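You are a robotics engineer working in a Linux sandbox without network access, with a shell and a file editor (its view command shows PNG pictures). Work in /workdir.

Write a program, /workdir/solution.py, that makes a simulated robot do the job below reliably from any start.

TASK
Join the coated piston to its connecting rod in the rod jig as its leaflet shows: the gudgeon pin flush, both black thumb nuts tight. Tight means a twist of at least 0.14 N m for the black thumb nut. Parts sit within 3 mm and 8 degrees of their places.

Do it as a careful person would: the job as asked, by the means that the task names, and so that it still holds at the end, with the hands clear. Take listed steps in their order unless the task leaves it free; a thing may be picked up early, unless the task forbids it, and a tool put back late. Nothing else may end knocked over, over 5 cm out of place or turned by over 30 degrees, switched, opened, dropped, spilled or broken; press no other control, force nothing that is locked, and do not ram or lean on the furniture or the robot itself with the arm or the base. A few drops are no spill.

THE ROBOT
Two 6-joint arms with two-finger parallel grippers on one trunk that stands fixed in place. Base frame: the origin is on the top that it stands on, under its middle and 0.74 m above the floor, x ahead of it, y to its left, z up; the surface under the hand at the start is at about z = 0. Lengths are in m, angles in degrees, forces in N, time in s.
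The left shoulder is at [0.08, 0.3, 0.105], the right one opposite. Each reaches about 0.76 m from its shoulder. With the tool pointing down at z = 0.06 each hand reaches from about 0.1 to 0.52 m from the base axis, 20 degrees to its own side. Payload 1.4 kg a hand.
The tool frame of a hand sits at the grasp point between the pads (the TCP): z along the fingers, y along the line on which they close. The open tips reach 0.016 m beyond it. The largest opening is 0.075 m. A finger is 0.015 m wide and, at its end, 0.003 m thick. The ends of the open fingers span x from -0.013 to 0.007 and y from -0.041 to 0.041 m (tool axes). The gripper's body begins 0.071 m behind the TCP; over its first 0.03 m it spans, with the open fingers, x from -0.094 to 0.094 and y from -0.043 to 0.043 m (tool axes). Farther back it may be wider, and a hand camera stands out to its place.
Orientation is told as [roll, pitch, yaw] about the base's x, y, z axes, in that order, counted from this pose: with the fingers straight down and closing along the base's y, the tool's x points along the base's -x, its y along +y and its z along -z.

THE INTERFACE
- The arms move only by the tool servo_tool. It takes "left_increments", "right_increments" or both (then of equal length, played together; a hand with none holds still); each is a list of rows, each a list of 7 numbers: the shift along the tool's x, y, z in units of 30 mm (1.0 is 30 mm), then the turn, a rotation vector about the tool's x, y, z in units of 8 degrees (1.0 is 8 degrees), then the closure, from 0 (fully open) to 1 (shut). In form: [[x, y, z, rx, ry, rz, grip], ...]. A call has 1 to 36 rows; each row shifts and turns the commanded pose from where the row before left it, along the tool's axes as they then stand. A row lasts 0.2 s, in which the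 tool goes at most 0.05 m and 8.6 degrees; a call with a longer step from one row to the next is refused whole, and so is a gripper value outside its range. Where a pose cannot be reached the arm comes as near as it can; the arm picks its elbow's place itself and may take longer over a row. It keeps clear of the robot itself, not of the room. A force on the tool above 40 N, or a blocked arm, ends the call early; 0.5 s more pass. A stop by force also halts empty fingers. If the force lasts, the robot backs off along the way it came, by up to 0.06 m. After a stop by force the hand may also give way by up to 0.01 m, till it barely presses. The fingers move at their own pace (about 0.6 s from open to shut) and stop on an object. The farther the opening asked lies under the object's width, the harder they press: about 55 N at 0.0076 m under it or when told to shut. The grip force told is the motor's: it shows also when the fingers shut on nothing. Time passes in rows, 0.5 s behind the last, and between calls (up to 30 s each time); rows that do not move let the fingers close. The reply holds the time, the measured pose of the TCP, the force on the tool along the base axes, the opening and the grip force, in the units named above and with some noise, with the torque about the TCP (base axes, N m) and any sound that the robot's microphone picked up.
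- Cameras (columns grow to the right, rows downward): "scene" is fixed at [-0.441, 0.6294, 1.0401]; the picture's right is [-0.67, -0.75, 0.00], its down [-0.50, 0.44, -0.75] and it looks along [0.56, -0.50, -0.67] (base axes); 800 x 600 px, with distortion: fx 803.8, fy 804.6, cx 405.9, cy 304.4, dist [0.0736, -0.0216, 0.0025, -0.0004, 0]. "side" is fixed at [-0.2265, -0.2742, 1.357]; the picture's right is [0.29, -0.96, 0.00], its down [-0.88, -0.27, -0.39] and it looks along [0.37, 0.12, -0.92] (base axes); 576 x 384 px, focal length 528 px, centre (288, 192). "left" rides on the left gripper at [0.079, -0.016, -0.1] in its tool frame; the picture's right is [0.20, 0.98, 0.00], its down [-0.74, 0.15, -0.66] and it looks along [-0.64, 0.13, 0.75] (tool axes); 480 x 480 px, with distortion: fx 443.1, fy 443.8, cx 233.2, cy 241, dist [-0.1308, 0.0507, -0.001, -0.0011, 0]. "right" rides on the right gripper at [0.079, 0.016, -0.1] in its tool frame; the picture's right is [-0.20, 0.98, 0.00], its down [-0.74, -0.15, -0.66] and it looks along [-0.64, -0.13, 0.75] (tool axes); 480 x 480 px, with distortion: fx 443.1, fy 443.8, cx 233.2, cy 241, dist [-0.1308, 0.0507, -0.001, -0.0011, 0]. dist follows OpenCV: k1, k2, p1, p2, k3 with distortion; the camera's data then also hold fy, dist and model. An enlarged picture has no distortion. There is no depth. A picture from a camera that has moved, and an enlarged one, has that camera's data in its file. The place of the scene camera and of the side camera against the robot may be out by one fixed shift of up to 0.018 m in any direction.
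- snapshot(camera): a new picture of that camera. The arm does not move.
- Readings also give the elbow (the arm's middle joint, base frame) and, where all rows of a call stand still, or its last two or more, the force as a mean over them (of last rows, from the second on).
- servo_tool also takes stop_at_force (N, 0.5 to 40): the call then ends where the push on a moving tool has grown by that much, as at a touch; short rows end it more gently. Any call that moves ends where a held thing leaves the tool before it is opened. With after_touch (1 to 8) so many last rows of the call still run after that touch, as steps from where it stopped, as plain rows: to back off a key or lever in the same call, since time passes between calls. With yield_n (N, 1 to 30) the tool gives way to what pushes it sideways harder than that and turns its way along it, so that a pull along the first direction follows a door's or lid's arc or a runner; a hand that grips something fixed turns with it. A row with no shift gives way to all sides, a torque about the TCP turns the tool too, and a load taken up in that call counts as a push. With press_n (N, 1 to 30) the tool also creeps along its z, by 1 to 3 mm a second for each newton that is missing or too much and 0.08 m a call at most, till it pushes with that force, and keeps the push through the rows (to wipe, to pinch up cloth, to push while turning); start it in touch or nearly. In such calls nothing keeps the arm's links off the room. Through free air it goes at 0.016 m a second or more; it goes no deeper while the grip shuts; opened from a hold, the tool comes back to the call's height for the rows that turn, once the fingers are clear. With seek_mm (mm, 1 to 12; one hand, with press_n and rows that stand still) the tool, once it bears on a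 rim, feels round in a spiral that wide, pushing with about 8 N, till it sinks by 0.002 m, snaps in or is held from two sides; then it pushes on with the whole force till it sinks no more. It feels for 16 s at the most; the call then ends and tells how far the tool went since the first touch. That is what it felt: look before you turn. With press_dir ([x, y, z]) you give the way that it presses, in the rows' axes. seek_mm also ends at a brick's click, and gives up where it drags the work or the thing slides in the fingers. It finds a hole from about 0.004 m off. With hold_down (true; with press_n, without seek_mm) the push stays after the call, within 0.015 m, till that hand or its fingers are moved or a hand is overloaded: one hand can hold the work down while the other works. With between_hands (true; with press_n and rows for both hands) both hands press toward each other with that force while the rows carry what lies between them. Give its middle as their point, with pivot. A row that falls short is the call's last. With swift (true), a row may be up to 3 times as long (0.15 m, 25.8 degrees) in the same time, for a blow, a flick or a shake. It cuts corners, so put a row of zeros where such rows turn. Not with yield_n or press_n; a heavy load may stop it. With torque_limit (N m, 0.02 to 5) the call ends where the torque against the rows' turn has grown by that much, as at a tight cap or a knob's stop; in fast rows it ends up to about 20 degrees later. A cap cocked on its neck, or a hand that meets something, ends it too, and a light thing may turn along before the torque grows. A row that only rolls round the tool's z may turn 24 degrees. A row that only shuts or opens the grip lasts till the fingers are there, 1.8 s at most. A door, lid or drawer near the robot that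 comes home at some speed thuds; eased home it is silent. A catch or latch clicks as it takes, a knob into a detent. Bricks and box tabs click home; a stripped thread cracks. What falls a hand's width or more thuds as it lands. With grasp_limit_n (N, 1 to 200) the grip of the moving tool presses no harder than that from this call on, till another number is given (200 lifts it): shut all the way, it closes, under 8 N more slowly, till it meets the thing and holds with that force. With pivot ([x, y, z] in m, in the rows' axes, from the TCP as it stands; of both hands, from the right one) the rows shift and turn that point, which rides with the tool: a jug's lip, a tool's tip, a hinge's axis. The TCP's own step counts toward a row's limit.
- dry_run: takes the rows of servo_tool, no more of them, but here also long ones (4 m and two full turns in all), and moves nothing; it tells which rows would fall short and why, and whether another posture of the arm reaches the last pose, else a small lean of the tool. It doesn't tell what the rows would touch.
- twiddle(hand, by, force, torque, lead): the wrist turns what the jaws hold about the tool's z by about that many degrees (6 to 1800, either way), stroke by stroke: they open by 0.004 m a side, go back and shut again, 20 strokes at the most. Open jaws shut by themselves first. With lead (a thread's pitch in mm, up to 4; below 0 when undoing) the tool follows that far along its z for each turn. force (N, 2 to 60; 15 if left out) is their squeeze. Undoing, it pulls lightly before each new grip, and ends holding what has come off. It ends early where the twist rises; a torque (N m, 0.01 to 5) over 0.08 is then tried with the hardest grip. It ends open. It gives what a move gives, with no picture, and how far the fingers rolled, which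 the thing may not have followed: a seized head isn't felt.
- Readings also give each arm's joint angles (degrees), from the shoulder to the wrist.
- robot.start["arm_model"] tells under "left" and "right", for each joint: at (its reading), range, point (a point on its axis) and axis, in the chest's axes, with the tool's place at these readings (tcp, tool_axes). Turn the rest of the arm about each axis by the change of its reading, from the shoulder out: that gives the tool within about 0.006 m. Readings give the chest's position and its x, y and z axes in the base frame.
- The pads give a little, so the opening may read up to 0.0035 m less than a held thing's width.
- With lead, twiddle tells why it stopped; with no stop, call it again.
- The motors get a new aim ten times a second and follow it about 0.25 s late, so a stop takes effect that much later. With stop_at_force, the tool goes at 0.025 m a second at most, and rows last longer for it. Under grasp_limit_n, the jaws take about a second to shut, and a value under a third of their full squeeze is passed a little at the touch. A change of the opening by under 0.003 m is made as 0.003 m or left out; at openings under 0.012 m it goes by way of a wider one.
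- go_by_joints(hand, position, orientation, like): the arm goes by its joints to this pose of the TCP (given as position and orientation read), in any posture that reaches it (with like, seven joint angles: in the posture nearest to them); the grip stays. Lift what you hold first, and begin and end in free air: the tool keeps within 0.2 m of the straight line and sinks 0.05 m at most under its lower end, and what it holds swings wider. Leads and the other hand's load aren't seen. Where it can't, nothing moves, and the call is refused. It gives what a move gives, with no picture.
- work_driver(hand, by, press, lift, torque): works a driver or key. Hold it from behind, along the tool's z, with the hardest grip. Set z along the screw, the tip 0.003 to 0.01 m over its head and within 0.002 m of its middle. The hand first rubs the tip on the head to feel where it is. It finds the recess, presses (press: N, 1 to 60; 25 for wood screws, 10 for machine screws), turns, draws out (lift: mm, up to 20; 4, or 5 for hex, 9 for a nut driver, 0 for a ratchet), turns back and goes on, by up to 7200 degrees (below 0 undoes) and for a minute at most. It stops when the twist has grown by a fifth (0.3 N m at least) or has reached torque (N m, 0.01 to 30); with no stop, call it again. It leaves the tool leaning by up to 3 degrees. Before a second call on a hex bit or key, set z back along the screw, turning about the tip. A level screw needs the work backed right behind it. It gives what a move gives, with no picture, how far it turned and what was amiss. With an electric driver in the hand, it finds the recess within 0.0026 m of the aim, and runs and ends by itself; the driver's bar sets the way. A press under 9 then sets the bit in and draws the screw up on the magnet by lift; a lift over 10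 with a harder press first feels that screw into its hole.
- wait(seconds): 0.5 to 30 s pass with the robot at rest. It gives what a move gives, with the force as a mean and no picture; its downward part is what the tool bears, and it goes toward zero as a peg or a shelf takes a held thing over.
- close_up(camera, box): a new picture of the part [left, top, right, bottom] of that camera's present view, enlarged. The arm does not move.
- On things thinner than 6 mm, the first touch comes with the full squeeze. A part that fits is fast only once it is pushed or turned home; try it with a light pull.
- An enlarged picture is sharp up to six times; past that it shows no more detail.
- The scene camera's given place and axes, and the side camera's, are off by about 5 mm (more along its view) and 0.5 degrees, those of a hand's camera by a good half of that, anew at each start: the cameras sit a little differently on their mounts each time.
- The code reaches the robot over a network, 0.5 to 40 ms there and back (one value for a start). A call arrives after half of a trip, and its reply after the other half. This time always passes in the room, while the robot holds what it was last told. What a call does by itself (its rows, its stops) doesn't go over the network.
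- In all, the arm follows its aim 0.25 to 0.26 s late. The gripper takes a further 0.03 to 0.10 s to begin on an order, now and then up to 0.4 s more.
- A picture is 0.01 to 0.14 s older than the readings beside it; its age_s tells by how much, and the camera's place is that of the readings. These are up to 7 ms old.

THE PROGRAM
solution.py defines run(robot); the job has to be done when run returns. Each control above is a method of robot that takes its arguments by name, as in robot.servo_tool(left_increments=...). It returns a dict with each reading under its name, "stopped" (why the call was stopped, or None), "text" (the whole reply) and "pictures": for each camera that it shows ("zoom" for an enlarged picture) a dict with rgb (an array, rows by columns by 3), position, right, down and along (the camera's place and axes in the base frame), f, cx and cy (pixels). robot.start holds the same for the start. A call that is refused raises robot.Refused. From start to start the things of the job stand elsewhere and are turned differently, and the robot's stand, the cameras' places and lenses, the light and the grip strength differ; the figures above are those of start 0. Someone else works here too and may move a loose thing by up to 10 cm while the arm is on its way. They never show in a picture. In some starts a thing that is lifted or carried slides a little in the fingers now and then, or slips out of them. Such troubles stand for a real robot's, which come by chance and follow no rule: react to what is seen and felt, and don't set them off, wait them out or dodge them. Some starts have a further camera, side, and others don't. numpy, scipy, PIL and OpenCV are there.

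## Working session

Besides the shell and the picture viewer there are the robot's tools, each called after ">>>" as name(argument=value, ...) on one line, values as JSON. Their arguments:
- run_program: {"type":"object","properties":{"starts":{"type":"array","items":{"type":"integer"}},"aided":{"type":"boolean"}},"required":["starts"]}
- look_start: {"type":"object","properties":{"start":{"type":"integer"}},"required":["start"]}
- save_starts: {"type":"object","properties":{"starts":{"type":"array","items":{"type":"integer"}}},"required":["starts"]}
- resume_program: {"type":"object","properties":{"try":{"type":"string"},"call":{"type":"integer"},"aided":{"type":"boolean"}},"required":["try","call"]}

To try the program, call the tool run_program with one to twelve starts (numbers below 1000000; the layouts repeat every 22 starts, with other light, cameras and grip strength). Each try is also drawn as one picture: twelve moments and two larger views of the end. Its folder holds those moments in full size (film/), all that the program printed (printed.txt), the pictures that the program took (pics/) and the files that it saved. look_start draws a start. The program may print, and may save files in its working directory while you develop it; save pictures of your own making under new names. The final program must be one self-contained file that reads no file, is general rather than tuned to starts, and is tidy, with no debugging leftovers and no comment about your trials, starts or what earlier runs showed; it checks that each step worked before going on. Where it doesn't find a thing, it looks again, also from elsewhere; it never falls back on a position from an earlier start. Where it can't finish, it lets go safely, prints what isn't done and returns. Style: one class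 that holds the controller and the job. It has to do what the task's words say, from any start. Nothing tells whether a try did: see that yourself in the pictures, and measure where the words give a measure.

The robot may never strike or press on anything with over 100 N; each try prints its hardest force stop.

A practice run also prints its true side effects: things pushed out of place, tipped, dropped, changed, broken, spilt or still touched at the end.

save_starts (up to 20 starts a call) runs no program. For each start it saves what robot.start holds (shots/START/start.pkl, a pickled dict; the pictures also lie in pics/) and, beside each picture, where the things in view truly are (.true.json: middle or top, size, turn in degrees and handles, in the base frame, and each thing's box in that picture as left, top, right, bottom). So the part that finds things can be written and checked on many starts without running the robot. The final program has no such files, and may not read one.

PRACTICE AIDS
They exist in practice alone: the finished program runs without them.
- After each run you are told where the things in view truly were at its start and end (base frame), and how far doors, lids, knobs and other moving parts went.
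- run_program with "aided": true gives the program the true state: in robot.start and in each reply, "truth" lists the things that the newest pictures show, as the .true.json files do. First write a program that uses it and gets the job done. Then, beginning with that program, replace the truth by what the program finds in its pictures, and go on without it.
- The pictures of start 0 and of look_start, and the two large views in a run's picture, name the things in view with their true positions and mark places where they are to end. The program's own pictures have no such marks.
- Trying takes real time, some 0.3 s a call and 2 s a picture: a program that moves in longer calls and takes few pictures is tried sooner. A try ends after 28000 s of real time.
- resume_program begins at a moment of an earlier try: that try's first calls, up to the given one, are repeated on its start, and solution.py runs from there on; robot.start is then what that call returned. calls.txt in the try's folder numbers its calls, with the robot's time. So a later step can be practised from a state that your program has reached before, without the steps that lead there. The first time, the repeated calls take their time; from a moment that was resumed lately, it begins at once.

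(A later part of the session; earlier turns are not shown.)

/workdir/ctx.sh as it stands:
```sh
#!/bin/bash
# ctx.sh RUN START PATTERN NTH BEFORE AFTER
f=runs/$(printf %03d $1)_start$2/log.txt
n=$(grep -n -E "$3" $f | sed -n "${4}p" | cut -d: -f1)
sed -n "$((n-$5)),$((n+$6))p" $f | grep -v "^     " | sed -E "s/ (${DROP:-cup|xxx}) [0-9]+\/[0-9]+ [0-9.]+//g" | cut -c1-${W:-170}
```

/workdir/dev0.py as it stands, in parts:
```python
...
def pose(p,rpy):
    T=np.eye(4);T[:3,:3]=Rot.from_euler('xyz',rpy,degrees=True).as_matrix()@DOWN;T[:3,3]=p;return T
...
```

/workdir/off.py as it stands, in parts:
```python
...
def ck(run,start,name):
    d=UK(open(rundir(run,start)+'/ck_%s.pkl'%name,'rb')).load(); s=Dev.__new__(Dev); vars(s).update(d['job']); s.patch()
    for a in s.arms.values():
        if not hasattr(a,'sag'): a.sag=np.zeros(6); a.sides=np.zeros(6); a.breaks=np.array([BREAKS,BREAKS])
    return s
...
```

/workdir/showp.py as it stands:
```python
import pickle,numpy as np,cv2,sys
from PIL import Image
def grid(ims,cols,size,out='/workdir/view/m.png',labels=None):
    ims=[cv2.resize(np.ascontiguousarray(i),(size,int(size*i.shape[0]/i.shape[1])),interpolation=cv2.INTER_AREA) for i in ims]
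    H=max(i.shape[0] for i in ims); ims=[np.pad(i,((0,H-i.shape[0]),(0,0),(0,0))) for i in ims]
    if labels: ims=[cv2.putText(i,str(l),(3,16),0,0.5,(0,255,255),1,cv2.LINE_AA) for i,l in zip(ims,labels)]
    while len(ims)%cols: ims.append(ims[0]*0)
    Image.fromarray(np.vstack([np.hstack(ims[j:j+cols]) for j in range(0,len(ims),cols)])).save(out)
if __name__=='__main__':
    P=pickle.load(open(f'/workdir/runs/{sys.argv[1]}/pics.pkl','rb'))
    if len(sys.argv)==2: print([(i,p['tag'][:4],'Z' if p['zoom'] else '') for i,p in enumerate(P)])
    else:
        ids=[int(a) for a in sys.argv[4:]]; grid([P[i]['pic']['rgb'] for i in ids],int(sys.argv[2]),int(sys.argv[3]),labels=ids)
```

```bash
cd /workdir && for f in runs/02[789]_start*/log.txt runs/032_start*/log.txt; do awk -v f=$f '/^PICK/{p=$2" "$3" "$4" "$5; n=NR} /held thing left/{split(f,a,"/"); print a[2], p, "line+" NR-n, $5,$6}' $f; done; echo; ./ctx.sh 32 24 "held up on its way to the rod" 1 8 0; ./ctx.sh 32 34 "held up on its way to the cup" 1 9 0;  ./ctx.sh 32 34 "held up on its way to the cup" 2 8 0; ./ctx.sh 32 35 "held up on its way to the pin" 1 8 3
```

```text
028_start17 rod rod left 18.0 line+10 row 10
028_start17 shell RELAY right 22.0 line+11 row 11
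028_start18 shell RELAY right 6.7 line+9 row 5
028_start7 pin gudgeon pin right line+10 row 19
028_start7 pin gudgeon pin right line+45 row 2
029_start17 piston piston right 20.5 line+9 row 14
029_start2 rod rod left 18.1 line+10 row 7
029_start2 shell upper shell right line+10 row 29
032_start23 pin gudgeon pin right line+10 row 9
032_start24 piston piston right 20.2 line+9 row 8
032_start24 piston piston right 19.1 line+9 row 10
032_start25 rod rod left 17.1 line+9 row 10
032_start32 cap cap right 19.1 line+9 row 13
032_start34 pin gudgeon pin right line+9 row 12

PICK rod RELAY right 16.9 at [387.02 -18.02   7.77] tilts [5, 5] tcp [ 0.   12.15 28.94] z [ 0.   -1.    0.09] x [ 0.   -0.09 -1.  ] way None cpu 260
  grip right 32.4 -> 34.0 0.0
  #498 r   rod 62/478 6.8
  settle True 5 7.5 -> [-0.33  0.13 -1.70 | 0.06 -0.45  0.00] F [5.1, 4.1, 1.1]
  #499 r   rod 62/450 1.7
  settle True 11 3.9 -> [-0.39 -0.64 -0.59 |-0.07  0.12 -0.10] F [-4.6, -3.9, -2.9]
  #500 r   rod 61/450 1.2
  settle False 2 2.3 -> [-1.13 -1.44 -4.15 |-0.27  0.15 -0.18] F [-4.5, -6.2, -2.1]
TROUBLE the hand was held up on its way to the rod
  #29 r   jig 61/56 0.7
  settle True 2 2.7 -> [-0.10 -1.01 -0.58 |-0.76  0.21 -0.05] F [0.0, 1.0, -1.3]
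  #30 r  
  STOPPED right None ['right hand out of reach, approached as far as the arm can']
  STOPPED right None ['right hand out of reach, approached as far as the arm can']
  settle False 2 11.3 -> [ 0.05 -1.93 -9.59 |-0.94  0.26 -0.17] F [-0.6, 1.2, 2.2]
  #31 r   jig 60/64 1.9
  STOPPED right None ['right hand out of reach, approached as far as the arm can']
  settle False 2 10.1 -> [-0.23 -2.57 -9.39 |-1.15  0.36 -0.53] F [-0.7, -0.3, 2.1]
TROUBLE the hand was held up on its way to the cup
  settle True 1 3.0 -> [-0.15  0.08 -1.27 |-0.56 -0.07  0.02] F [0.8, -1.3, 0.6]
  #35 r  
  STOPPED right None ['right hand out of reach, approached as far as the arm can']
  STOPPED right None ['right hand out of reach, approached as far as the arm can']
  settle False 2 11.8 -> [ 0.82  1.16 -9.17 | 0.03 -0.03 -0.33] F [0.4, -0.2, 2.7]
  #36 r  
  STOPPED right None ['right hand out of reach, approached as far as the arm can']
  settle False 2 9.4 -> [ 0.19  0.16 -9.39 |-0.25  0.02 -0.23] F [-0.4, -0.3, 2.9]
TROUBLE the hand was held up on its way to the cup
PICK pin gudgeon pin right 16.6 at [ 457.28 -117.62    8.56] tilts [2, 30] tcp [-5.35 18.    9.27] z [ 0.5   0.   -0.87] x [ 0. -1. -0.] way [0. 1. 0.] cpu 122
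  grip right 26.0 -> 27.4 0.0
  #157 r   pin 54/220 6.7
  settle True 0 1.3 -> [-0.40 -0.55  1.07 | 0.08 -0.07  0.00] F [-1.0, -0.3, 0.2]
  #158 r   pin 46/222 2.7
  settle True 6 4.0 -> [-0.16 -0.12 -0.76 | 0.06 -0.38  0.22] F [1.3, 1.2, 0.8]
  #159 r   pin* 62/225 4.0
  settle False 1 2.1 -> [ 2.85 -1.08  4.27 |-0.12 -0.96 -0.43] F [-0.9, -1.0, -1.9]
TROUBLE the hand was held up on its way to the pin
REGROUP gudgeon pin
  ident pin True 0.5 #161 score 0.63 shown 1.00 colour 0.76 around 0.00 [ 461.49 -116.12    3.94]
regrouped; missing []
```

```bash
cd /workdir && grep "^PICK cup" runs/032_start34/log.txt | cut -c1-200; DROP="cup|jig|rod|pis" ./ctx.sh 32 32 "spool was lost" 1 22 26
```

```text
PICK cup cup right 17.0 at [  87.84 -129.76    0.25] tilts [14, 15] tcp [-2.77  0.   22.34] z [ 0.26  0.   -0.97] x [-0.97  0.   -0.26] way [0. 0. 1.] cpu 35
PICK cup cup right 16.0 at [  86.89 -130.92    0.27] tilts [14, 15] tcp [-2.77  0.   22.34] z [ 0.26  0.   -0.97] x [-0.97  0.   -0.26] way [0. 0. 1.] cpu 49
PICK cup cup right 15.0 at [  88.47 -130.95    0.01] tilts [14, 15] tcp [-2.77  0.   22.34] z [ 0.26  0.   -0.97] x [-0.97  0.   -0.26] way [0. 0. 1.] cpu 64
  bearings #316 r True  AFTER !rod 36/233 1.0 !she 28/176 9.4
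  #317 r [ 5.65 -0.64 33.60 | 0.71 -1.20  0.32]  !rod 36/231 0.9 !she 38/218 6.6 spo* 43/263 0.6
  bearings #319 l True  AFTER !rod 36/345 4.9 !she 18/168 4.1
  #320 l [ 5.66 -0.65 33.59 | 0.71 -1.19  0.31]  !rod 32/360 1.2 !she 16/169 2.5 !spo* 18/276 6.2
  settle False 3 5.7 -> [-4.21 -0.48 -0.60 |-0.49  1.58  0.03] F [1.1, 0.4, -0.2]
  bearings #322 r True  AFTER !rod 35/237 0.8 !she 11/165 1.5
  #323 r [ 4.38  0.39 33.73 | 0.16 -1.76 -0.12]  !rod 33/242 1.4 !she 12/167 1.5 spo 45/267 0.4
  bearings #325 l True  AFTER !rod 32/351 0.9 !she 3/166 0.2
  #326 l [ 4.38  0.39 33.73 | 0.16 -1.76 -0.12]  !rod 32/354 0.8 !she 3/167 0.3 !spo* 16/273 5.5
  settle False 20 4.5 -> [-2.24 -0.96 -1.29 |-0.59  1.22 -0.02] F [0.7, -1.3, -1.1]
  bearings #328 r True  AFTER !jig 37/131 1.8 !rod 37/253 0.9 !she 32/151 4.0
  #329 r [ 1.35  1.35 34.81 | 0.82 -1.12  0.02]  !jig 34/154 0.2 !rod 36/243 0.8 !she 13/214 1.0 !spo* 40/239 7.9
  bearings #331 l True  AFTER !rod 29/422 3.3 !she 3/166 3.2
  #332 l [ 1.35  1.35 34.81 | 0.82 -1.12  0.02]  !rod 30/359 2.0 !she 2/159 2.0 !spo* 16/320 13.1
  #333 r [ 5.59  2.47 27.41 | 1.24 -1.69 -0.15]  !rod 32/239 0.9 she 49/165 6.7 !spo* 41/310 9.0
  bearings #335 l True  AFTER !rod 29/412 2.5 !she 19/256 9.6
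  #336 l [ 5.59  2.47 27.41 | 1.24 -1.69 -0.15]  !rod 30/425 2.8 !she 20/254 9.6 !spo* 22/268 8.4
  settle False 3 6.2 -> [-4.67 -2.13 -0.11 |-1.19  1.43  0.15] F [-0.2, 0.2, -0.9]
  bearings #338 r True  AFTER !rod 32/248 0.4 !she 39/103 6.5
  #339 r [ 6.14  2.09 26.52 | 1.17 -1.61 -0.36]  !jig 40/147 0.4 !rod 30/202 1.5 !she 36/107 7.1 !spo* 41/244 9.7
  bearings #341 l True  AFTER !rod 30/430 2.1 !she 17/253 6.0
  #342 l [ 6.14  2.09 26.52 | 1.17 -1.61 -0.36]  !rod 29/432 2.4 !she 18/255 6.1 !spo* 21/284 4.9
TROUBLE the spool was lost from sight
REGROUP journal
  #343 r   !spo* 35/268 1.5
  settle False 1 20.4 -> [-5.49 -14.88 -11.46 |-4.34  1.80 -0.38] F [-3.0, -0.1, 10.9]
TROUBLE in regroup 410, in empty_hands
    self.lay_down(hand)
    ~~~~~~~~~~~~~^^^^^^
  File "solution.py", line 2004, in lay_down
    return self.put_down(hand, poses[np.argmax(ratings)])
  File "solution.py", line 1987, in put_down
    raise Trouble('the %s was held up on its way down' % part.kind)
<run_path>.Trouble: the spool was held up on its way down

REGROUP journal
  #344 r   !spo* 33/300 6.7
  settle True 1 4.3 -> [ 0.67 -0.28 -0.23 | 0.36 -0.21  0.30] F [0.5, 0.0, 1.5]
  grip right 36.5 -> 37.0 0.1
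  #345 r   spo* 75/325 23.0
  ident spool True 0.5 #347 score 0.78 shown 1.00 colour 0.97 around 0.00 [ 246.59 -173.87   16.55]
regrouped; missing []
 open_up spool left 14.2 room 2.0 1s
PICK spool journal right 20.1 at [ 246.58 -173.82   16.14] tilts [3, 43] tcp [-5.3   0.    1.77] z [ 0.71  0.   -0.71] x [-0.71  0.   -0.71] way [0. 0. 1.] cpu 270
  grip right 40.5 -> 41.0 0.1
  #348 r   spo 76/282 1.0
  settle True 2 3.8 -> [ 0.39 -0.28  0.67 |-0.22  0.34 -0.43] F [3.1, 0.5, -0.3]
  #349 r   spo 71/284 1.9
```

```bash
cd /workdir && grep "^PICK\|ASIDE" runs/032_start38/log.txt | cut -c1-125; python - <<'E'
from off import *
j=ck(32,38,'survey'); print({k:(v[1][:3,3]*1e3).round() for k,v in j.room.items()}); print(j.jig.pose[:3,3]); print([(p.kind,(p.pose[:3,3]*1e3).round()) for p in j.parts])
E
```

```text
PICK cup cup right 17.0 at [194.51 -23.74   0.12] tilts [14, 15] tcp [-2.77  0.   22.34] z [ 0.26  0.   -0.97] x [-0.97  0.  
PICK piston piston right 20.3 at [322.27 -66.16   0.2 ] tilts [19, 20] tcp [-3.85 -1.27 45.44] z [ 0.32  0.11 -0.94] x [-0.89
PICK rod RELAY right 16.7 at [392.71 -35.6    7.81] tilts [15, 15] tcp [ 0.   11.78 87.84] z [ 0.   -0.97  0.26] x [ 0.   -0.
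PICK rod rod left 16.9 at [199.89 -72.93   8.7 ] tilts [0, 90] tcp [ 0.  10.7 88.5] z [ 0. -1.  0.] x [ 0. -0. -1.] way [0. 0
PICK pin gudgeon pin right 19.0 at [ 298.39 -505.28   17.77] tilts [20, 30] tcp [-5.35 18.    9.27] z [ 0.5   0.   -0.87] x [
PICK shell lower shell right 17.1 at [ 268.97 -282.16   19.53] tilts [26, 14] tcp [-18.27   0.     3.34] z [ 0.26 -0.   -0.97
PICK spool journal right 21.5 at [ 160.72 -407.55   16.09] tilts [0, 19] tcp [-4.06  0.    3.84] z [ 0.34  0.   -0.94] x [-0.
PICK shell upper shell right 13.9 at [ 467.38 -276.85    0.  ] tilts [15, 14] tcp [  5.57   0.   -29.14] z [-0.26  0.    0.97
PICK cap cap right 18.7 at [ 370.21 -128.35    0.12] tilts [20, 18] tcp [24.34  0.   21.05] z [ 0.34  0.   -0.94] x [-0.94  0
PICK nut near nut right 17.4 at [ 456.21 -434.94    0.06] tilts [14, 13] tcp [-6.23 -1.67 22.62] z [ 0.25  0.07 -0.97] x [-0.
PICK nut far nut right 17.7 at [ 243.64 -165.03    0.02] tilts [14, 15] tcp [-6.23 -1.67 22.62] z [ 0.25  0.07 -0.97] x [-0.9
{'furniture': array([ 355., -207.,    0.]), 'leaflet': array([ 552., -203.,    4.]), 'tray': array([ 271., -417.,    3.])}
[ 0.36 -0.21  0.  ]
[('cup', array([195., -24.,   0.])), ('piston', array([322., -66.,   0.])), ('rod', array([393., -36.,   8.])), ('shell', array([ 269., -282.,   20.])), ('shell', array([ 467., -277.,    0.])), ('spool', array([ 161., -408.,   16.])), ('cap', array([ 370., -128.,    0.])), ('pin', array([ 298., -505.,   18.])), ('nut', array([ 456., -435.,    0.])), ('nut', array([ 244., -165.,    0.]))]
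```

```bash
cd /workdir && DROP="cup|pis|pin" ./ctx.sh 32 32 "^PICK spool" 1 12 34 | cut -c1-150; sed -n '1,135p' src/g_look.py | sed -n '20,135p'
```

```text
  #295 l [ 0.03 -0.35 -0.14 |-0.62 -0.40 -0.07]  jig 62/428 0.0 rod 55/757 0.5 she 78/235 0.8
  #296 r [ 0.05 -0.07 -0.18 |-0.55 -0.08  0.19]  jig 69/671 0.5 rod 55/482 0.8 she 70/230 1.7
  #297 l [ 0.06 -0.12 -0.16 |-0.64 -0.13  0.20]  jig 61/421 0.1 rod 54/768 0.1 she 78/234 1.0
  #298 r [ 0.07 -0.07 -0.18 |-0.54 -0.12  0.17]  jig 70/666 0.0 rod 54/483 0.0 she 72/230 0.2
STEP lower shell True t 1149.8 
CHECKPOINT lower shell call 840 t 1149.8 cpu 246
 open_up spool right 14.6 room 2.0 1s
PICK spool journal right 20.5 at [ 251.73 -149.52   16.08] tilts [15, 23] tcp [-4.38  0.    3.47] z [ 0.42  0.   -0.91] x [-0.91  0.   -0.42] way [0. 
  grip right 40.5 -> 40.6 0.0
  #299 r   jig 61/531 3.2 spo 74/285 2.2
  settle True 0 1.1 -> [-0.41 -0.02 -0.98 | 0.06  0.21  0.14] F [0.1, 1.6, 0.4]
  #300 r   jig 58/411 2.6 spo 74/282 0.3
  settle True 1 2.8 -> [ 0.13 -0.02  0.62 | 0.15 -0.38  0.09] F [-1.2, 1.2, -1.9]
  #301 r   jig 64/229 2.5 spo 75/282 2.2
  settle True 5 1.4 -> [-0.26 -0.07 -0.12 |-0.15  0.60  0.00] F [-0.5, -1.3, -1.0]
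  grip right 0.0 -> 30.1 8.7
  #302 r   jig 56/477 2.1 spo 76/287 1.5
  #303 r [-3.30  2.46 51.62 | 0.27  0.18  0.63]  jig 44/168 6.0 !spo* 38/252 8.5
  bearings #304 l True  jig 65/428 1.9 AFTER jig 44/168 6.0 !spo* 38/252 8.5
 watcher True az 64 el -1 d 225
  #305 r [-4.12  1.94 52.70 | 0.33  0.20  1.00]  jig 45/175 0.6 !rod 27/206 2.1 she 46/165 4.6 !spo* 37/256 8.6
  #306 l [-4.11  1.93 52.70 | 0.34  0.21  1.00]  rod 47/110 3.9 !spo* 13/314 2.6
  settle True 3 4.6 -> [ 0.47  0.21 -0.37 | 0.41  0.93 -0.18] F [0.8, 0.5, 0.4]
  bearings #308 r True  jig 55/187 3.2 AFTER !jig 31/135 3.3 !rod 25/177 0.6 she 54/120 1.0
  #309 r [10.35  3.28 54.40 | 0.17 -4.13 -1.54]  !jig 30/143 0.2 !rod 27/204 2.4 she 54/122 2.1 spo* 48/242 11.3
  #310 l [10.35  3.28 54.40 | 0.17 -4.13 -1.54]  rod 64/89 1.5 !spo* 19/278 14.2
  settle True 1 11.1 -> [-0.30  0.42  0.26 | 0.22  1.76  0.74] F [0.8, 0.7, -1.0]
  bearings #312 r True  jig 57/191 1.1 AFTER !jig 30/82 0.6 !rod 29/232 4.0 !she 38/56 5.5
  #313 r [ 1.38 -0.26 53.18 |-0.27 -1.71 -0.86]  !jig 26/81 0.4 !rod 15/212 2.8 !she 27/91 0.6 !spo* 40/225 2.2
  #314 l [ 1.38 -0.26 53.18 |-0.27 -1.72 -0.85]  rod 61/103 1.8 !spo* 20/275 11.9
  bearings #316 r True  jig 62/253 0.7 AFTER jig 53/140 0.8 !rod 36/233 1.0 !she 28/176 9.4
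  #317 r [ 5.65 -0.64 33.60 | 0.71 -1.20  0.32]  jig 43/142 0.5 !rod 36/231 0.9 !she 38/218 6.6 spo* 43/263 0.6
  bearings #319 l True  jig 64/411 0.8 AFTER jig 63/128 0.5 !rod 36/345 4.9 !she 18/168 4.1
  #320 l [ 5.66 -0.65 33.59 | 0.71 -1.19  0.31]  jig 62/139 0.6 !rod 32/360 1.2 !she 16/169 2.5 !spo* 18/276 6.2
  settle False 3 5.7 -> [-4.21 -0.48 -0.60 |-0.49  1.58  0.03] F [1.1, 0.4, -0.2]
  bearings #322 r True  jig 63/259 0.2 AFTER jig 51/125 0.6 !rod 35/237 0.8 !she 11/165 1.5
  #323 r [ 4.38  0.39 33.73 | 0.16 -1.76 -0.12]  jig 49/132 0.4 !rod 33/242 1.4 !she 12/167 1.5 spo 45/267 0.4
  bearings #325 l True  jig 64/416 0.2 AFTER jig 63/131 0.1 !rod 32/351 0.9 !she 3/166 0.2
  #326 l [ 4.38  0.39 33.73 | 0.16 -1.76 -0.12]  jig 63/128 0.6 !rod 32/354 0.8 !she 3/167 0.3 !spo* 16/273 5.5
  settle False 20 4.5 -> [-2.24 -0.96 -1.29 |-0.59  1.22 -0.02] F [0.7, -1.3, -1.1]
  bearings #328 r True  jig 57/278 1.1 AFTER !jig 37/131 1.8 !rod 37/253 0.9 !she 32/151 4.0
  #329 r [ 1.35  1.35 34.81 | 0.82 -1.12  0.02]  !jig 34/154 0.2 !rod 36/243 0.8 !she 13/214 1.0 !spo* 40/239 7.9
            whole = self.lenses[camera]
            self.place_view(whole)
            half = np.clip(size * pixels_per_metre(whole, around) / 2, whole.size[0] / 12, whole.size[1] / 2 - 1)
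            middle = np.clip(project(whole, around), half, whole.size - 1 - half)
            box = np.r_[middle - half, middle + half].round().astype(int).tolist()
            view = make_view(self.robot.close_up(camera=camera, box=box)['pictures']['zoom'])
        view.camera = camera
        self.place_view(view)
        return view

    def place_view(self, view):
        """Gives a new view its camera's true pose, as far as it is known, and what of the robot may hide things."""
        view.screens = self.trunk() + [(shape, pose) for hand in HANDS for shape, pose in self.bodies(hand)
                                       if shape is not CAMERA_BODY.get(view.camera)]
        if view.camera in HANDS:
            view.pose = self.tool(view.camera) @ self.arms[view.camera].mount

    # ------------------------------------------------------------ one Kalman filter for the arms, cameras and parts

    def allot(self, spreads):
        """Makes room in the covariance for some further errors."""
        start = len(self.doubt)
        self.doubt = block_diag(self.doubt, np.diag(np.square(spreads)))
        return slice(start, len(self.doubt))

    def tool_effects(self, hand, point):
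        """How a point of a hand moves and turns for each of the errors."""
        arm, effects = self.arms[hand], np.zeros((6, len(self.doubt)))
        joints = joint_effects(arm.base, self.joints(hand), point)
        effects[:, arm.slot] = np.c_[joints, joints, np.eye(6, 3), np.zeros((6, 6))]
        return effects

    def camera_effects(self, hand, point):
        effects = self.tool_effects(hand, point)
        effects[:, self.arms[hand].slot][:, MOUNT] = twist_effects(self.tool(hand), point)
        return effects

    def thing_effects(self, thing, point):
        effects = np.zeros((6, len(self.doubt)))
        for hand, arm in self.arms.items():
            if arm.load is thing:
                effects = self.tool_effects(hand, point)
        effects[:, thing.slot] = twist_effects(thing.pose, point)
        return effects

    def fade(self, slot, kept, spreads):
        """Forgets a share of what was learnt about some errors, which have these spreads when nothing is known."""
        self.doubt[:, slot] *= kept
        self.doubt[slot] = (self.doubt[slot].T * kept).T
        self.doubt[slot, slot] += np.diag((1 - kept ** 2) * np.square(spreads))

    def loosen(self):
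        """Forgets what was learnt about the joints' play, as far as they have moved since."""
        for arm in self.arms.values():
            moved, kept = np.abs(arm.read - arm.sighted), np.ones(len(ARM_DOUBT))
            if moved.max() > 0.1 * DEG:
                kept[PLAY] = np.exp(-(moved + 0.3 * moved.max()) / (6 * DEG) - 0.02)
                self.fade(arm.slot, kept, ARM_DOUBT)
                arm.errors, arm.sighted = arm.errors * kept, arm.read
        self.note(self.readings)

    def jostle(self, part, kept):
        """Allows for a part that is in place having moved within its play."""
        place = self.jig.pose @ part.place
        part.pose = place @ twist_pose(kept * pose_twist(inverse(place) @ part.pose))
        self.fade(part.slot, kept, KINDS[part.kind].play)

    def unsettle(self, part, millimetres, degrees, axes=None, anew=False):
        """Allows for a part having moved by about so much, along and about some axes through its middle."""
        middle = carry(part.pose, part.shape.middle)
        moves = np.linalg.solve(twist_effects(part.pose, middle), twist_effects(frame(middle, axes), middle))
        moves = moves * spread(millimetres, degrees)
        if anew:
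            self.doubt[part.slot] = self.doubt[:, part.slot] = 0
        self.doubt[part.slot, part.slot] += moves @ moves.T

    def correct(self, change):
        for part in self.parts:
            if part.pose is not None:
                part.pose = part.pose @ twist_pose(change[part.slot])
        for thing, hand in product([self.jig, *self.parts], HANDS):
            thing.biases[hand].value += change[thing.biases[hand].slot]
        for hand, arm in self.arms.items():
            arm.errors = arm.errors + change[arm.slot]
            arm.base = frame(arm.errors[SHIFT]) @ ARM_BASE[hand]
            arm.mount = twist_pose(arm.errors[MOUNT]) @ arm.given_mount
            if arm.load:
                arm.hold = arm.hold @ twist_pose(change[arm.load.slot])
        self.note(self.readings)

    def sight(self, view, thing):
        """Fits a thing to a view and learns from it; tells whether it was there, or None if it could not show.

        A fit has a bias that stays while the thing is seen from the same side. A part that is not yet in place and
        not quite where it should be is taken to have slid, if it fits well nearby."""
        middle, screens = carry(thing.pose, thing.shape.middle), self.things(thing)
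        count = len(visible_edges(view, [(thing.shape, thing.pose)], screens, 4)[0])
        if count < max(25, 0.25 * min(pixels_per_metre(view, middle) * thing.shape.radius, 200)):
            return None
        bias, sight = thing.biases[view.camera], unit(view.pose[:3, 3] - middle) @ thing.pose[:3, :3]
        kept = np.exp(-angle_between(sight, bias.sight) / 20 - abs(np.log(count / bias.count)) - 0.005)
        self.fade(bias.slot, kept, np.ones(6))
        bias.value, bias.sight, bias.count = kept * bias.value, sight, count
        effects = self.thing_effects(thing, middle) - self.camera_effects(view.camera, middle)
        slack = np.sqrt(np.diag(effects @ self.doubt @ effects.T))
        effects[:, bias.slot] = root = square_root(blur(view, [(thing.shape, thing.pose)], screens, middle, spread(3, 3)))

        def seeming():
            return frame(middle) @ twist_pose(root @ bias.value) @ frame(-middle) @ thing.pose

        prior = effects @ self.doubt @ effects.T
        result = locate(view, thing.shape, seeming(), screens, prior, np.minimum(slack, np.sqrt(np.diag(prior))), self.rng)
        if thing.place is None and (result.score < LEAST_SCORE or result.twist @ np.linalg.solve(prior, result.twist) > 25):
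            wider = prior + np.diag(spread(3, 3) ** 2)
            other = locate(view, thing.shape, seeming(), screens, wider, np.sqrt(np.diag(wider)), self.rng)
            if other.score > max(LEAST_SCORE, result.score + 0.03):
```

```bash
cd /workdir && python off.py 32 3 400 32:302,303,305,306,343,345; sed -n '135,215p' src/g_look.py; grep -n "LEAST_SCORE =" src/*.py
```

```text
            if other.score > max(LEAST_SCORE, result.score + 0.03):
                self.unsettle(thing, 3, 3)
                prior, result = wider, other
        if result.score < LEAST_SCORE - 0.04:
            return False
        seen = inverse(view.pose) @ result.move @ seeming()
        for _ in range(3):
            self.correct(self.doubt @ effects.T @ np.linalg.solve(prior, gap_at(middle, seeming(), view.pose @ seen)))
            self.place_view(view)
        gain = self.doubt @ effects.T @ np.linalg.inv(prior)
        self.doubt = self.doubt - gain @ (prior - result.covariance) @ gain.T
        return True

    def take_bearings(self, hand):
        """Learns where a hand's camera is from the jig in a whole picture; tells whether the jig was there."""
        return self.sight(self.picture(hand), self.jig)

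    def enlarge(self, hand, part, mates):
        """A view of a part in which the jig and some mates have been sighted. Where most of these don't fit, the camera
        is not where it seems to be, and takes its bearings anew."""
        for again in (False, True):
            view = self.picture(hand, carry(part.pose, part.shape.middle), 2 * part.shape.radius + 0.05)
            fits = [self.sight(view, thing) for thing in [self.jig, *mates]]
            if again or fits.count(False) <= max(1, fits.count(True) - 1):
                return view
            slot = self.arms[hand].slot
            self.doubt[slot, slot][PLAY, PLAY] += np.eye(6) * (0.5 * DEG) ** 2
            self.take_bearings(hand)

    def look_at(self, hand, part, mates=()):
        return self.sight(self.enlarge(hand, part, mates), part)

    # ------------------------------------------------------------ finding the jig and what stands round it

    def jig_in(self, view):
        """The pose of the jig in a view from afar, or None."""
        bench = silhouette(view, [(mesh(block(150, 480, -400, 150, 0, 100)), np.eye(4))]) & ~silhouette(view, view.screens)
        green = colour_maps(view, self.wood[view.camera])['green']
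        poses = [frame(spot * [1, 1, 0]) @ turned(EZ, yaw)
                 for spot in blob_spots(view, green * bench, 0.05, 0.055, 4) for yaw in range(-30, 31, 10)]
        fits = search(view, JIG, poses, [], FLAT, 0.05)
        if not fits or fits[0].score < LEAST_SCORE or fits[0].count < 120:
            return None
        return frame(ray_at_height(view, project(view, fits[0].pose[:3, 3]), 0)) @ turned(EZ, rotation_vector(fits[0].pose)[2] / DEG)

    def find_jig(self):
        """Finds the jig, and the leaflet beside it, from afar; the arms swing aside where they are in the way."""
        leaflet = None
        for swing in (25, 0, -35):
            for hand, side in zip(HANDS, (1, -1)):
                self.travel(hand, PARKED + [side * swing * DEG, 0, 0, 0, 0, 0])
            for camera in sorted(self.robot.start['pictures'], key=lambda camera: camera in HANDS):
                if self.jig.pose is None or (leaflet is None and camera not in HANDS):
                    view = self.picture(camera)
                    jig = self.jig_in(view)
                    if jig is not None:
                        leaflet = self.leaflet_in(view, jig)
                        self.jig.pose = jig if self.jig.pose is None or leaflet is not None else self.jig.pose
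            if self.jig.pose is not None:
                self.room['furniture'] = (FURNITURE, self.jig.pose)
                self.room['leaflet'] = (LEAFLET_ZONE, self.jig.pose) if leaflet is None else (LEAFLET_ROOM, leaflet)
            if leaflet is not None:
                break
        if self.jig.pose is None:
            raise Trouble('the jig was not found')

    def leaflet_in(self, view, jig):
        """The pose of the leaflet in a view from afar, or None."""
        poses = [jig @ frame((0.2, y, 0)) @ turned(EZ, yaw) for y in (-0.1, 0, 0.1) for yaw in range(-8, 9, 2)]
        white = colour_maps(view, self.wood[view.camera])['white']
        covered = silhouette(view, view.screens, 4)
        fits = search(view, LEAFLET, poses, [], FLAT * [1, 1, 0.1, 0.2, 0.2, 1], 0.06, 6)
        matches = [colour_match(view, white, LEAFLET, each.pose, covered) for each in fits]
        scores = [each.score * np.sqrt(shown) * (inside - around) for each, (shown, inside, around) in zip(fits, matches)]
        best = fits[np.argmax(scores)]
        return lowered(view.pose[:3, 3], LEAFLET, best.pose) if max(scores) > 0.2 and abs(best.pose[2, 3]) < 0.03 else None

    def find_tray(self, view):
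        usual = self.jig.pose @ frame((-0.082, -0.205, 0))
        if 'tray' not in self.room and len(visible_edges(view, [(TRAY, usual)], [], 4)[0]) > 150:
            best = search(view, TRAY, [usual @ turned(EZ, yaw) for yaw in range(-6, 7, 3)], [], FLAT, 0.04)[0]
src/c_vision.py:7:LEAST_SCORE = 0.45
```

View /workdir/view/m.png

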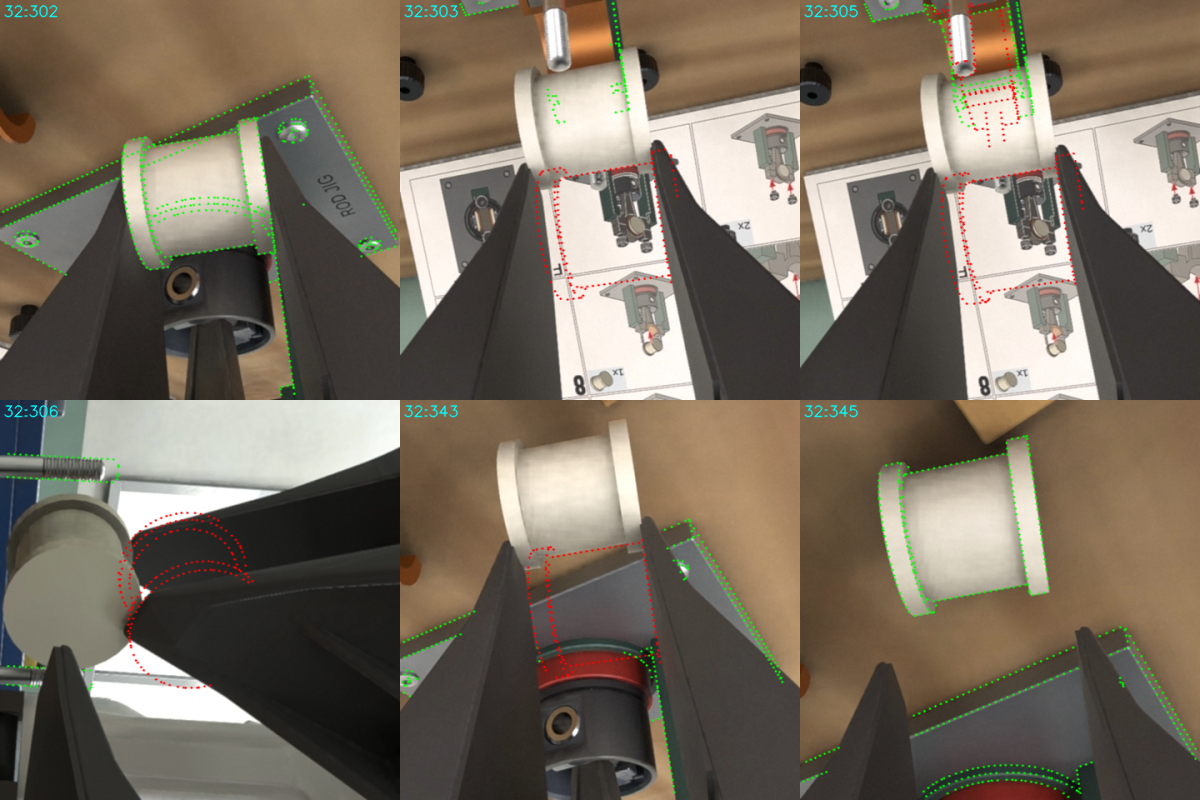

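```bash
cd /workdir && grep -n "^def search" -A26 src/c_find.py | cut -d- -f2- ; grep -n "def identify" -B1 -A22 src/h_parts.py | cut -d- -f2-; grep -n "def found" -A10 src/h_parts.py | cut -d- -f2-
```

```text
73:def search(view, shape, poses, screens, slack, reach, keep=3):
    """Slides a shape over a picture in each of some poses and fits the likeliest; gives fits, best first."""
    slid = []
    for pose in poses:
        middle = carry(pose, shape.middle)
        scale = pixels_per_metre(view, middle)
        shrink = int(np.clip(shape.radius * scale / 30 + 0.7, 1, 4))
        shift, score = best_shift(view, [(shape, pose)], screens, min(reach * scale, 160), shrink)
        slid.append((score, sideways(view, middle, shift) @ pose, shrink))
    fits = []
    for _, pose, shrink in sorted(slid, key=lambda each: -each[0])[:keep]:
        reaches = (5 * shrink, 4 * shrink, 2 + shrink, 3)
        result = fit([view], [(shape, pose)], screens, frame(carry(pose, shape.middle)), slack, reaches, spacing=2 + shrink)
        result.pose = result.move @ pose
        fits.append(result)
    return sorted(fits, key=lambda each: -each.score)


def imagined_view(eye, point, size):
    """The view that a camera would have of what lies round a point."""
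    return Record(pose=frame(eye, axes_along(point - eye)), focal=np.full(2, 480 * np.linalg.norm(point - eye) / size),
                  centre=np.full(2, 240), size=np.full(2, 480), screens=[])


def blur(view, bodies, screens, point, limit=LEANING):
    """The covariance that even the best fit of some bodies to a view is left with, as their meshes are not exact."""
    scale, sight = pixels_per_metre(view, point), point - view.pose[:3, 3]

47:    def identify(self, hand, part, quest, pose):
        """Enlarges a supposed part; tells whether it is that one. What only may be it is noted as a hunch."""
        middle = carry(pose, part.shape.middle)
        view = self.picture(hand, middle, 2 * part.shape.radius + 0.03)
        self.prepare(view)
        best = part_fit(view, part.kind, [pose] + lying_poses(part.kind, quest.rests, middle), quest.slack, 0.012, 4)
        stands_out = best.colour > best.around + 0.25 or KINDS[part.kind].colour != 'white'
        if best.score < 0.33 or best.shown < 0.5 or best.colour < 0.3 or not stands_out:
            return False
        if best.score < quest.score or best.shown < quest.shown:
            self.note_hunch(hand, part, lowered(view.pose[:3, 3], part.shape, best.pose), view.pose[:3, 3])
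            return False
        for kind in {other.kind for other in self.missing() if other.shape.radius > part.shape.radius}:
            rival = part_fit(view, kind, lying_poses(kind, KINDS[kind].rests, middle), KINDS[kind].slack, 0.025, 3)
            if rival.score > LEAST_SCORE and rival.colour > 0.3 and rival.merit > 0.8 * best.merit:
                if np.linalg.norm(carry(rival.pose, SHAPES[kind].middle) - middle) < 0.6 * SHAPES[kind].radius:
                    return False
        self.found(part, best.pose, view.pose[:3, 3])
        return True

    def note_hunch(self, hand, part, pose, eye):
        hunch = Record(hand=hand, kind=part.kind, pose=pose, middle=carry(pose, part.shape.middle), eye=eye, fresh=True)
        if not any((each.hand, each.kind) == (hand, part.kind) and np.linalg.norm(each.middle - hunch.middle) < 0.02
29:    def found(self, part, pose, eye):
        """Takes a pose for a loose part, slid along the line from an eye onto what it rests on."""
        floors, lowest = self.floors(part.shape, pose), carry(pose, part.shape.points)[:, 2].min()
        part.pose = lowered(eye, part.shape, pose, min(floors, key=lambda floor: abs(floor - lowest)))
        self.unsettle(part, [4, 4, 0.7 if len(floors) == 1 else 3], [4, 4, 5], anew=True)

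    def missing(self):
        return [part for part in self.parts if part.pose is None]

    def candidates(self, view, kind, quest):
        """Fits of a kind of part at those spots of the work area where a view shows its colour."""
```

```bash
cd /workdir && DROP="cup|jig|rod" W=125 ./ctx.sh 32 30 "pin did not go home" 1 42 0 | grep -v " l \["; DROP="cup|jig|rod" W=125 ./ctx.sh 32 32 "pin has jammed" 1 30 0 | grep -v " l \["; DROP="cup|jig|rod" W=150 ./ctx.sh 32 36 "pin did not stay" 1 14 3
```

```text
  settle True 2 4.1 -> [-0.59  0.03  0.31 |-1.35 -0.51 -0.20] F [-0.1, 0.3, -2.3]
  #211 r [ 0.06 -30.46  0.05 | 1.31  0.52 -0.08]  pis 57/198 0.2 pin 73/176 0.2
  settle False 8 4.1 -> [ 0.34  2.49 -0.32 |-0.71 -0.20  0.10] F [0.7, -2.3, 0.3]
  #213 r [ 0.30 -29.90 -0.19 | 0.62  0.21 -0.45]  pis 58/207 0.1 pin 73/170 0.2
  settle True 7 4.0 -> [ 0.54  1.67  0.12 |-0.45  0.32  0.02] F [1.9, -2.1, -0.7]
  #215 r [-0.34 -27.70 -0.23 | 0.37 -0.34 -0.63]  pis 55/219 0.7 pin 73/168 0.1
  settle False 3 4.0 -> [ 0.68  3.04  0.17 |-0.27  0.62  0.41] F [0.0, -3.9, -0.9]
  SHOVE [ 0.33 -0.05 -0.24 -1.17  1.31 -0.  ] left [ 0.69  3.16  0.31 | 0.15  0.59 -0.36] F [-2.3, -4.2, -2.0]
  settle True 2 2.5 -> [ 0.26  0.08  0.17 | 0.42  0.60 -0.08] F [1.6, -0.3, 0.0]
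  #217 r [ 0.29 -28.73  0.20 |-0.42 -0.55 -0.54]  pis 54/209 1.2 pin 71/170 0.1
  settle False 1 4.0 -> [-0.05  3.23 -0.28 | 0.46  0.61  0.47] F [1.2, 0.9, -1.8]
  SHOVE [ 0.66 -0.09 -0.48 -2.33  2.66 -0.  ] left [ 0.99  0.06 -0.00 | 0.07  0.03 -0.48] F [3.2, -0.1, -1.1]
  #219 r [-0.65 -24.75  0.12 | 0.10 -0.13  1.51]  pis 54/257 0.9 pin 72/167 0.6
  settle False 1 4.1 -> [ 0.36  4.08 -0.07 |-0.22  0.06 -1.23] F [-0.6, -1.6, -2.0]
  SHOVE [ 0.65 -0.09 -0.48 -2.31  2.62  0.01] left [-1.24  4.92 -0.09 | 0.05  0.24 -0.94] F [2.5, -8.3, -0.1]
  settle False 1 1.2 -> [ 0.02 -0.05  0.86 | 0.08  0.18 -0.85] F [0.5, -2.7, -2.2]
  #221 r [-0.52 -24.57  0.14 |-0.00 -0.23  1.06]  pis 54/262 0.3 pin 72/169 0.2
  settle False 1 4.4 -> [ 1.25  3.98  0.77 |-0.02  0.31 -0.93] F [1.8, -2.5, -1.9]
  SHOVE [ 0.98 -0.14 -0.72 -3.49  3.94  0.01] left [ 0.69  3.81  0.82 | 0.05  0.24 -0.98] F [0.1, -4.0, -2.9]
  settle False 8 2.1 -> [-0.58 -0.71 -0.76 | 0.39 -0.06 -0.23] F [3.1, -2.6, -1.2]
  #223 r [-0.34 -25.22 -0.28 |-0.52 -0.01  0.32]  pis 53/222 0.3 pin 70/167 0.1
  settle False 1 4.1 -> [-0.46  3.89 -0.38 | 0.47  0.12 -0.31] F [-2.0, -1.3, 0.4]
  SHOVE [ 1.3  -0.19 -0.96 -4.68  5.28  0.01] left [-0.70  3.40 -1.11 | 0.29  0.19 -0.29] F [4.6, -2.8, 0.0]
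  settle False 8 2.6 -> [ 0.36 -0.43 -0.33 | 0.45  0.29 -0.15] F [0.5, 1.0, -2.2]
  #225 r [ 0.04 -25.63 -0.39 |-0.44 -0.21 -0.20]  pis 53/219 0.3 pin 72/169 0.2
  settle False 8 4.1 -> [ 1.08  0.74 -0.96 |-0.52  0.00 -0.14] F [1.4, 2.1, -0.7]
  #227 r [ 0.28 -22.83 -0.02 | 0.55 -0.14 -0.39]  pis 52/250 0.4 pin 71/165 0.4
  settle False 8 2.9 -> [-0.01  2.44 -0.00 |-0.64  0.17  0.17] F [2.6, -3.4, -0.8]
  SHOVE [ 1.64 -0.23 -1.19 -5.74  6.53  0.  ] left [ 0.03  2.89  0.42 |-0.35  0.05 -0.08] F [-2.3, -5.4, -3.6]
  settle False 8 2.0 -> [-0.60  0.65  0.64 | 0.77  0.70 -0.02] F [0.7, -4.2, -3.5]
  #229 r [-0.38 -25.31  0.28 |-0.62 -0.71 -0.20]  pis 55/246 0.3 pin 71/166 0.2
TROUBLE the gudgeon pin did not go home
  #172 r [-0.04 46.01  0.66 |-0.41  0.77 -0.33]  pin 68/43 0.6
 through
  settle False 8 4.1 -> [ 0.24 -0.39  1.14 | 1.22 -1.21  0.26] F [-0.7, 0.0, -1.9]
  #174 r [ 0.20 42.19 -1.12 |-1.23  1.17 -0.27] 
  settle False 8 4.2 -> [ 0.21 -0.77  1.18 | 1.13 -0.98  0.39] F [0.2, 0.7, -2.3]
  #176 r [-0.07 38.85 -0.89 |-1.06  0.92 -0.29] 
  settle True 2 4.2 -> [-0.08 -0.45  0.80 | 0.79 -0.39  0.83] F [-1.1, -0.3, -2.9]
  #178 r [ 0.50 36.59 -2.05 |-0.81  0.72 -0.69] 
  settle False 8 4.2 -> [ 0.24 -0.66  1.17 | 0.54 -0.93  0.70] F [-1.3, -1.6, -2.2]
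  #180 r [-0.00 33.31 -1.31 |-0.46  1.02 -0.71] 
  settle False 8 4.2 -> [-0.25 -2.01  1.00 | 0.67 -1.04  0.56] F [-1.3, 0.9, -2.4]
  #182 r [ 0.04 31.78 -1.02 |-0.66  1.09 -0.32]  pis 58/81 2.8
  settle False 8 4.2 -> [-0.13 -2.59  1.26 | 0.38 -0.78  0.37] F [-0.1, 1.4, -1.2]
  #184 r [ 0.15 31.08 -1.05 |-0.36  0.78 -0.31]  pis 60/104 1.0
  settle False 8 4.1 -> [-0.26 -3.48  1.01 | 0.39 -0.90  0.31] F [-1.2, -2.1, -2.2]
  SHOVE [-0.32  0.09  0.42  1.99 -0.75  0.02] left [-0.02 -3.58  0.53 |-0.59 -0.23 -0.34] F [0.4, -0.7, -1.3]
  settle False 1 2.1 -> [ 0.70 -0.44 -0.02 |-0.76  0.47 -0.36] F [2.0, 0.3, -1.9]
  #186 r [-0.50 31.70 -0.21 | 0.63 -0.43 -0.49]  pis 59/70 1.7
  settle False 8 4.1 -> [ 0.42 -3.77  0.79 |-0.52  0.12  0.33] F [0.9, -1.2, -2.8]
  SHOVE [-0.65  0.17  0.84  3.99 -1.51  0.07] left [-0.50 -1.43  1.27 | 0.02  0.03 -0.08] F [0.4, -0.3, -2.0]
  #188 r [ 0.37 30.62 -1.12 | 0.04 -0.08  0.36]  pis 63/117 1.9
TROUBLE the gudgeon pin has jammed
PICK pin RELAY right 15.2 at [ 283.67 -179.97    8.28] tilts [19, 50] tcp [ 1.99 22.17 11.29] z [-0.16 -0.34 -0.93] x [-0.06  0.94 -0.34] way None cpu
  grip right 26.0 -> 27.5 0.0
  #166 r   pin 71/216 12.8
  settle True 6 2.6 -> [ 0.57 -0.50  0.29 | 0.15  0.19 -0.21] F [1.3, 0.5, -2.3]
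  #167 r   pin 74/228 2.2
  settle True 1 2.7 -> [ 0.26 -0.33 -0.76 | 0.11 -0.33 -0.08] F [0.2, -0.7, -0.4]
  #168 r   pin 78/225 2.7
  settle False 9 2.2 -> [ 0.99 -0.30 -2.34 | 0.05 -0.37 -0.26] F [1.1, -1.9, 1.8]
  grip right 0.0 -> 15.0 34.6
  #169 r   pin 72/191 0.7
  #170 r   pin 75/193 0.2
  settle True 3 3.4 -> [-1.01  0.38 -0.20 | 0.22 -0.19 -0.10] F [0.4, 0.1, -1.7]
  grip right 22.0 -> 22.0 0.0
  #171 r   !pin* 23/192 12.5
TROUBLE the pin did not stay where it was put
REGROUP gudgeon pin
  ident pin False 0.5 #174 score 0.57 shown 0.76 colour 0.71 around 0.02 [182.43 -98.88   6.58]
  ident pin False 0.5 #175 score 0.51 shown 0.88 colour 0.60 around 0.00 [ 182.36 -112.39   12.84]
```

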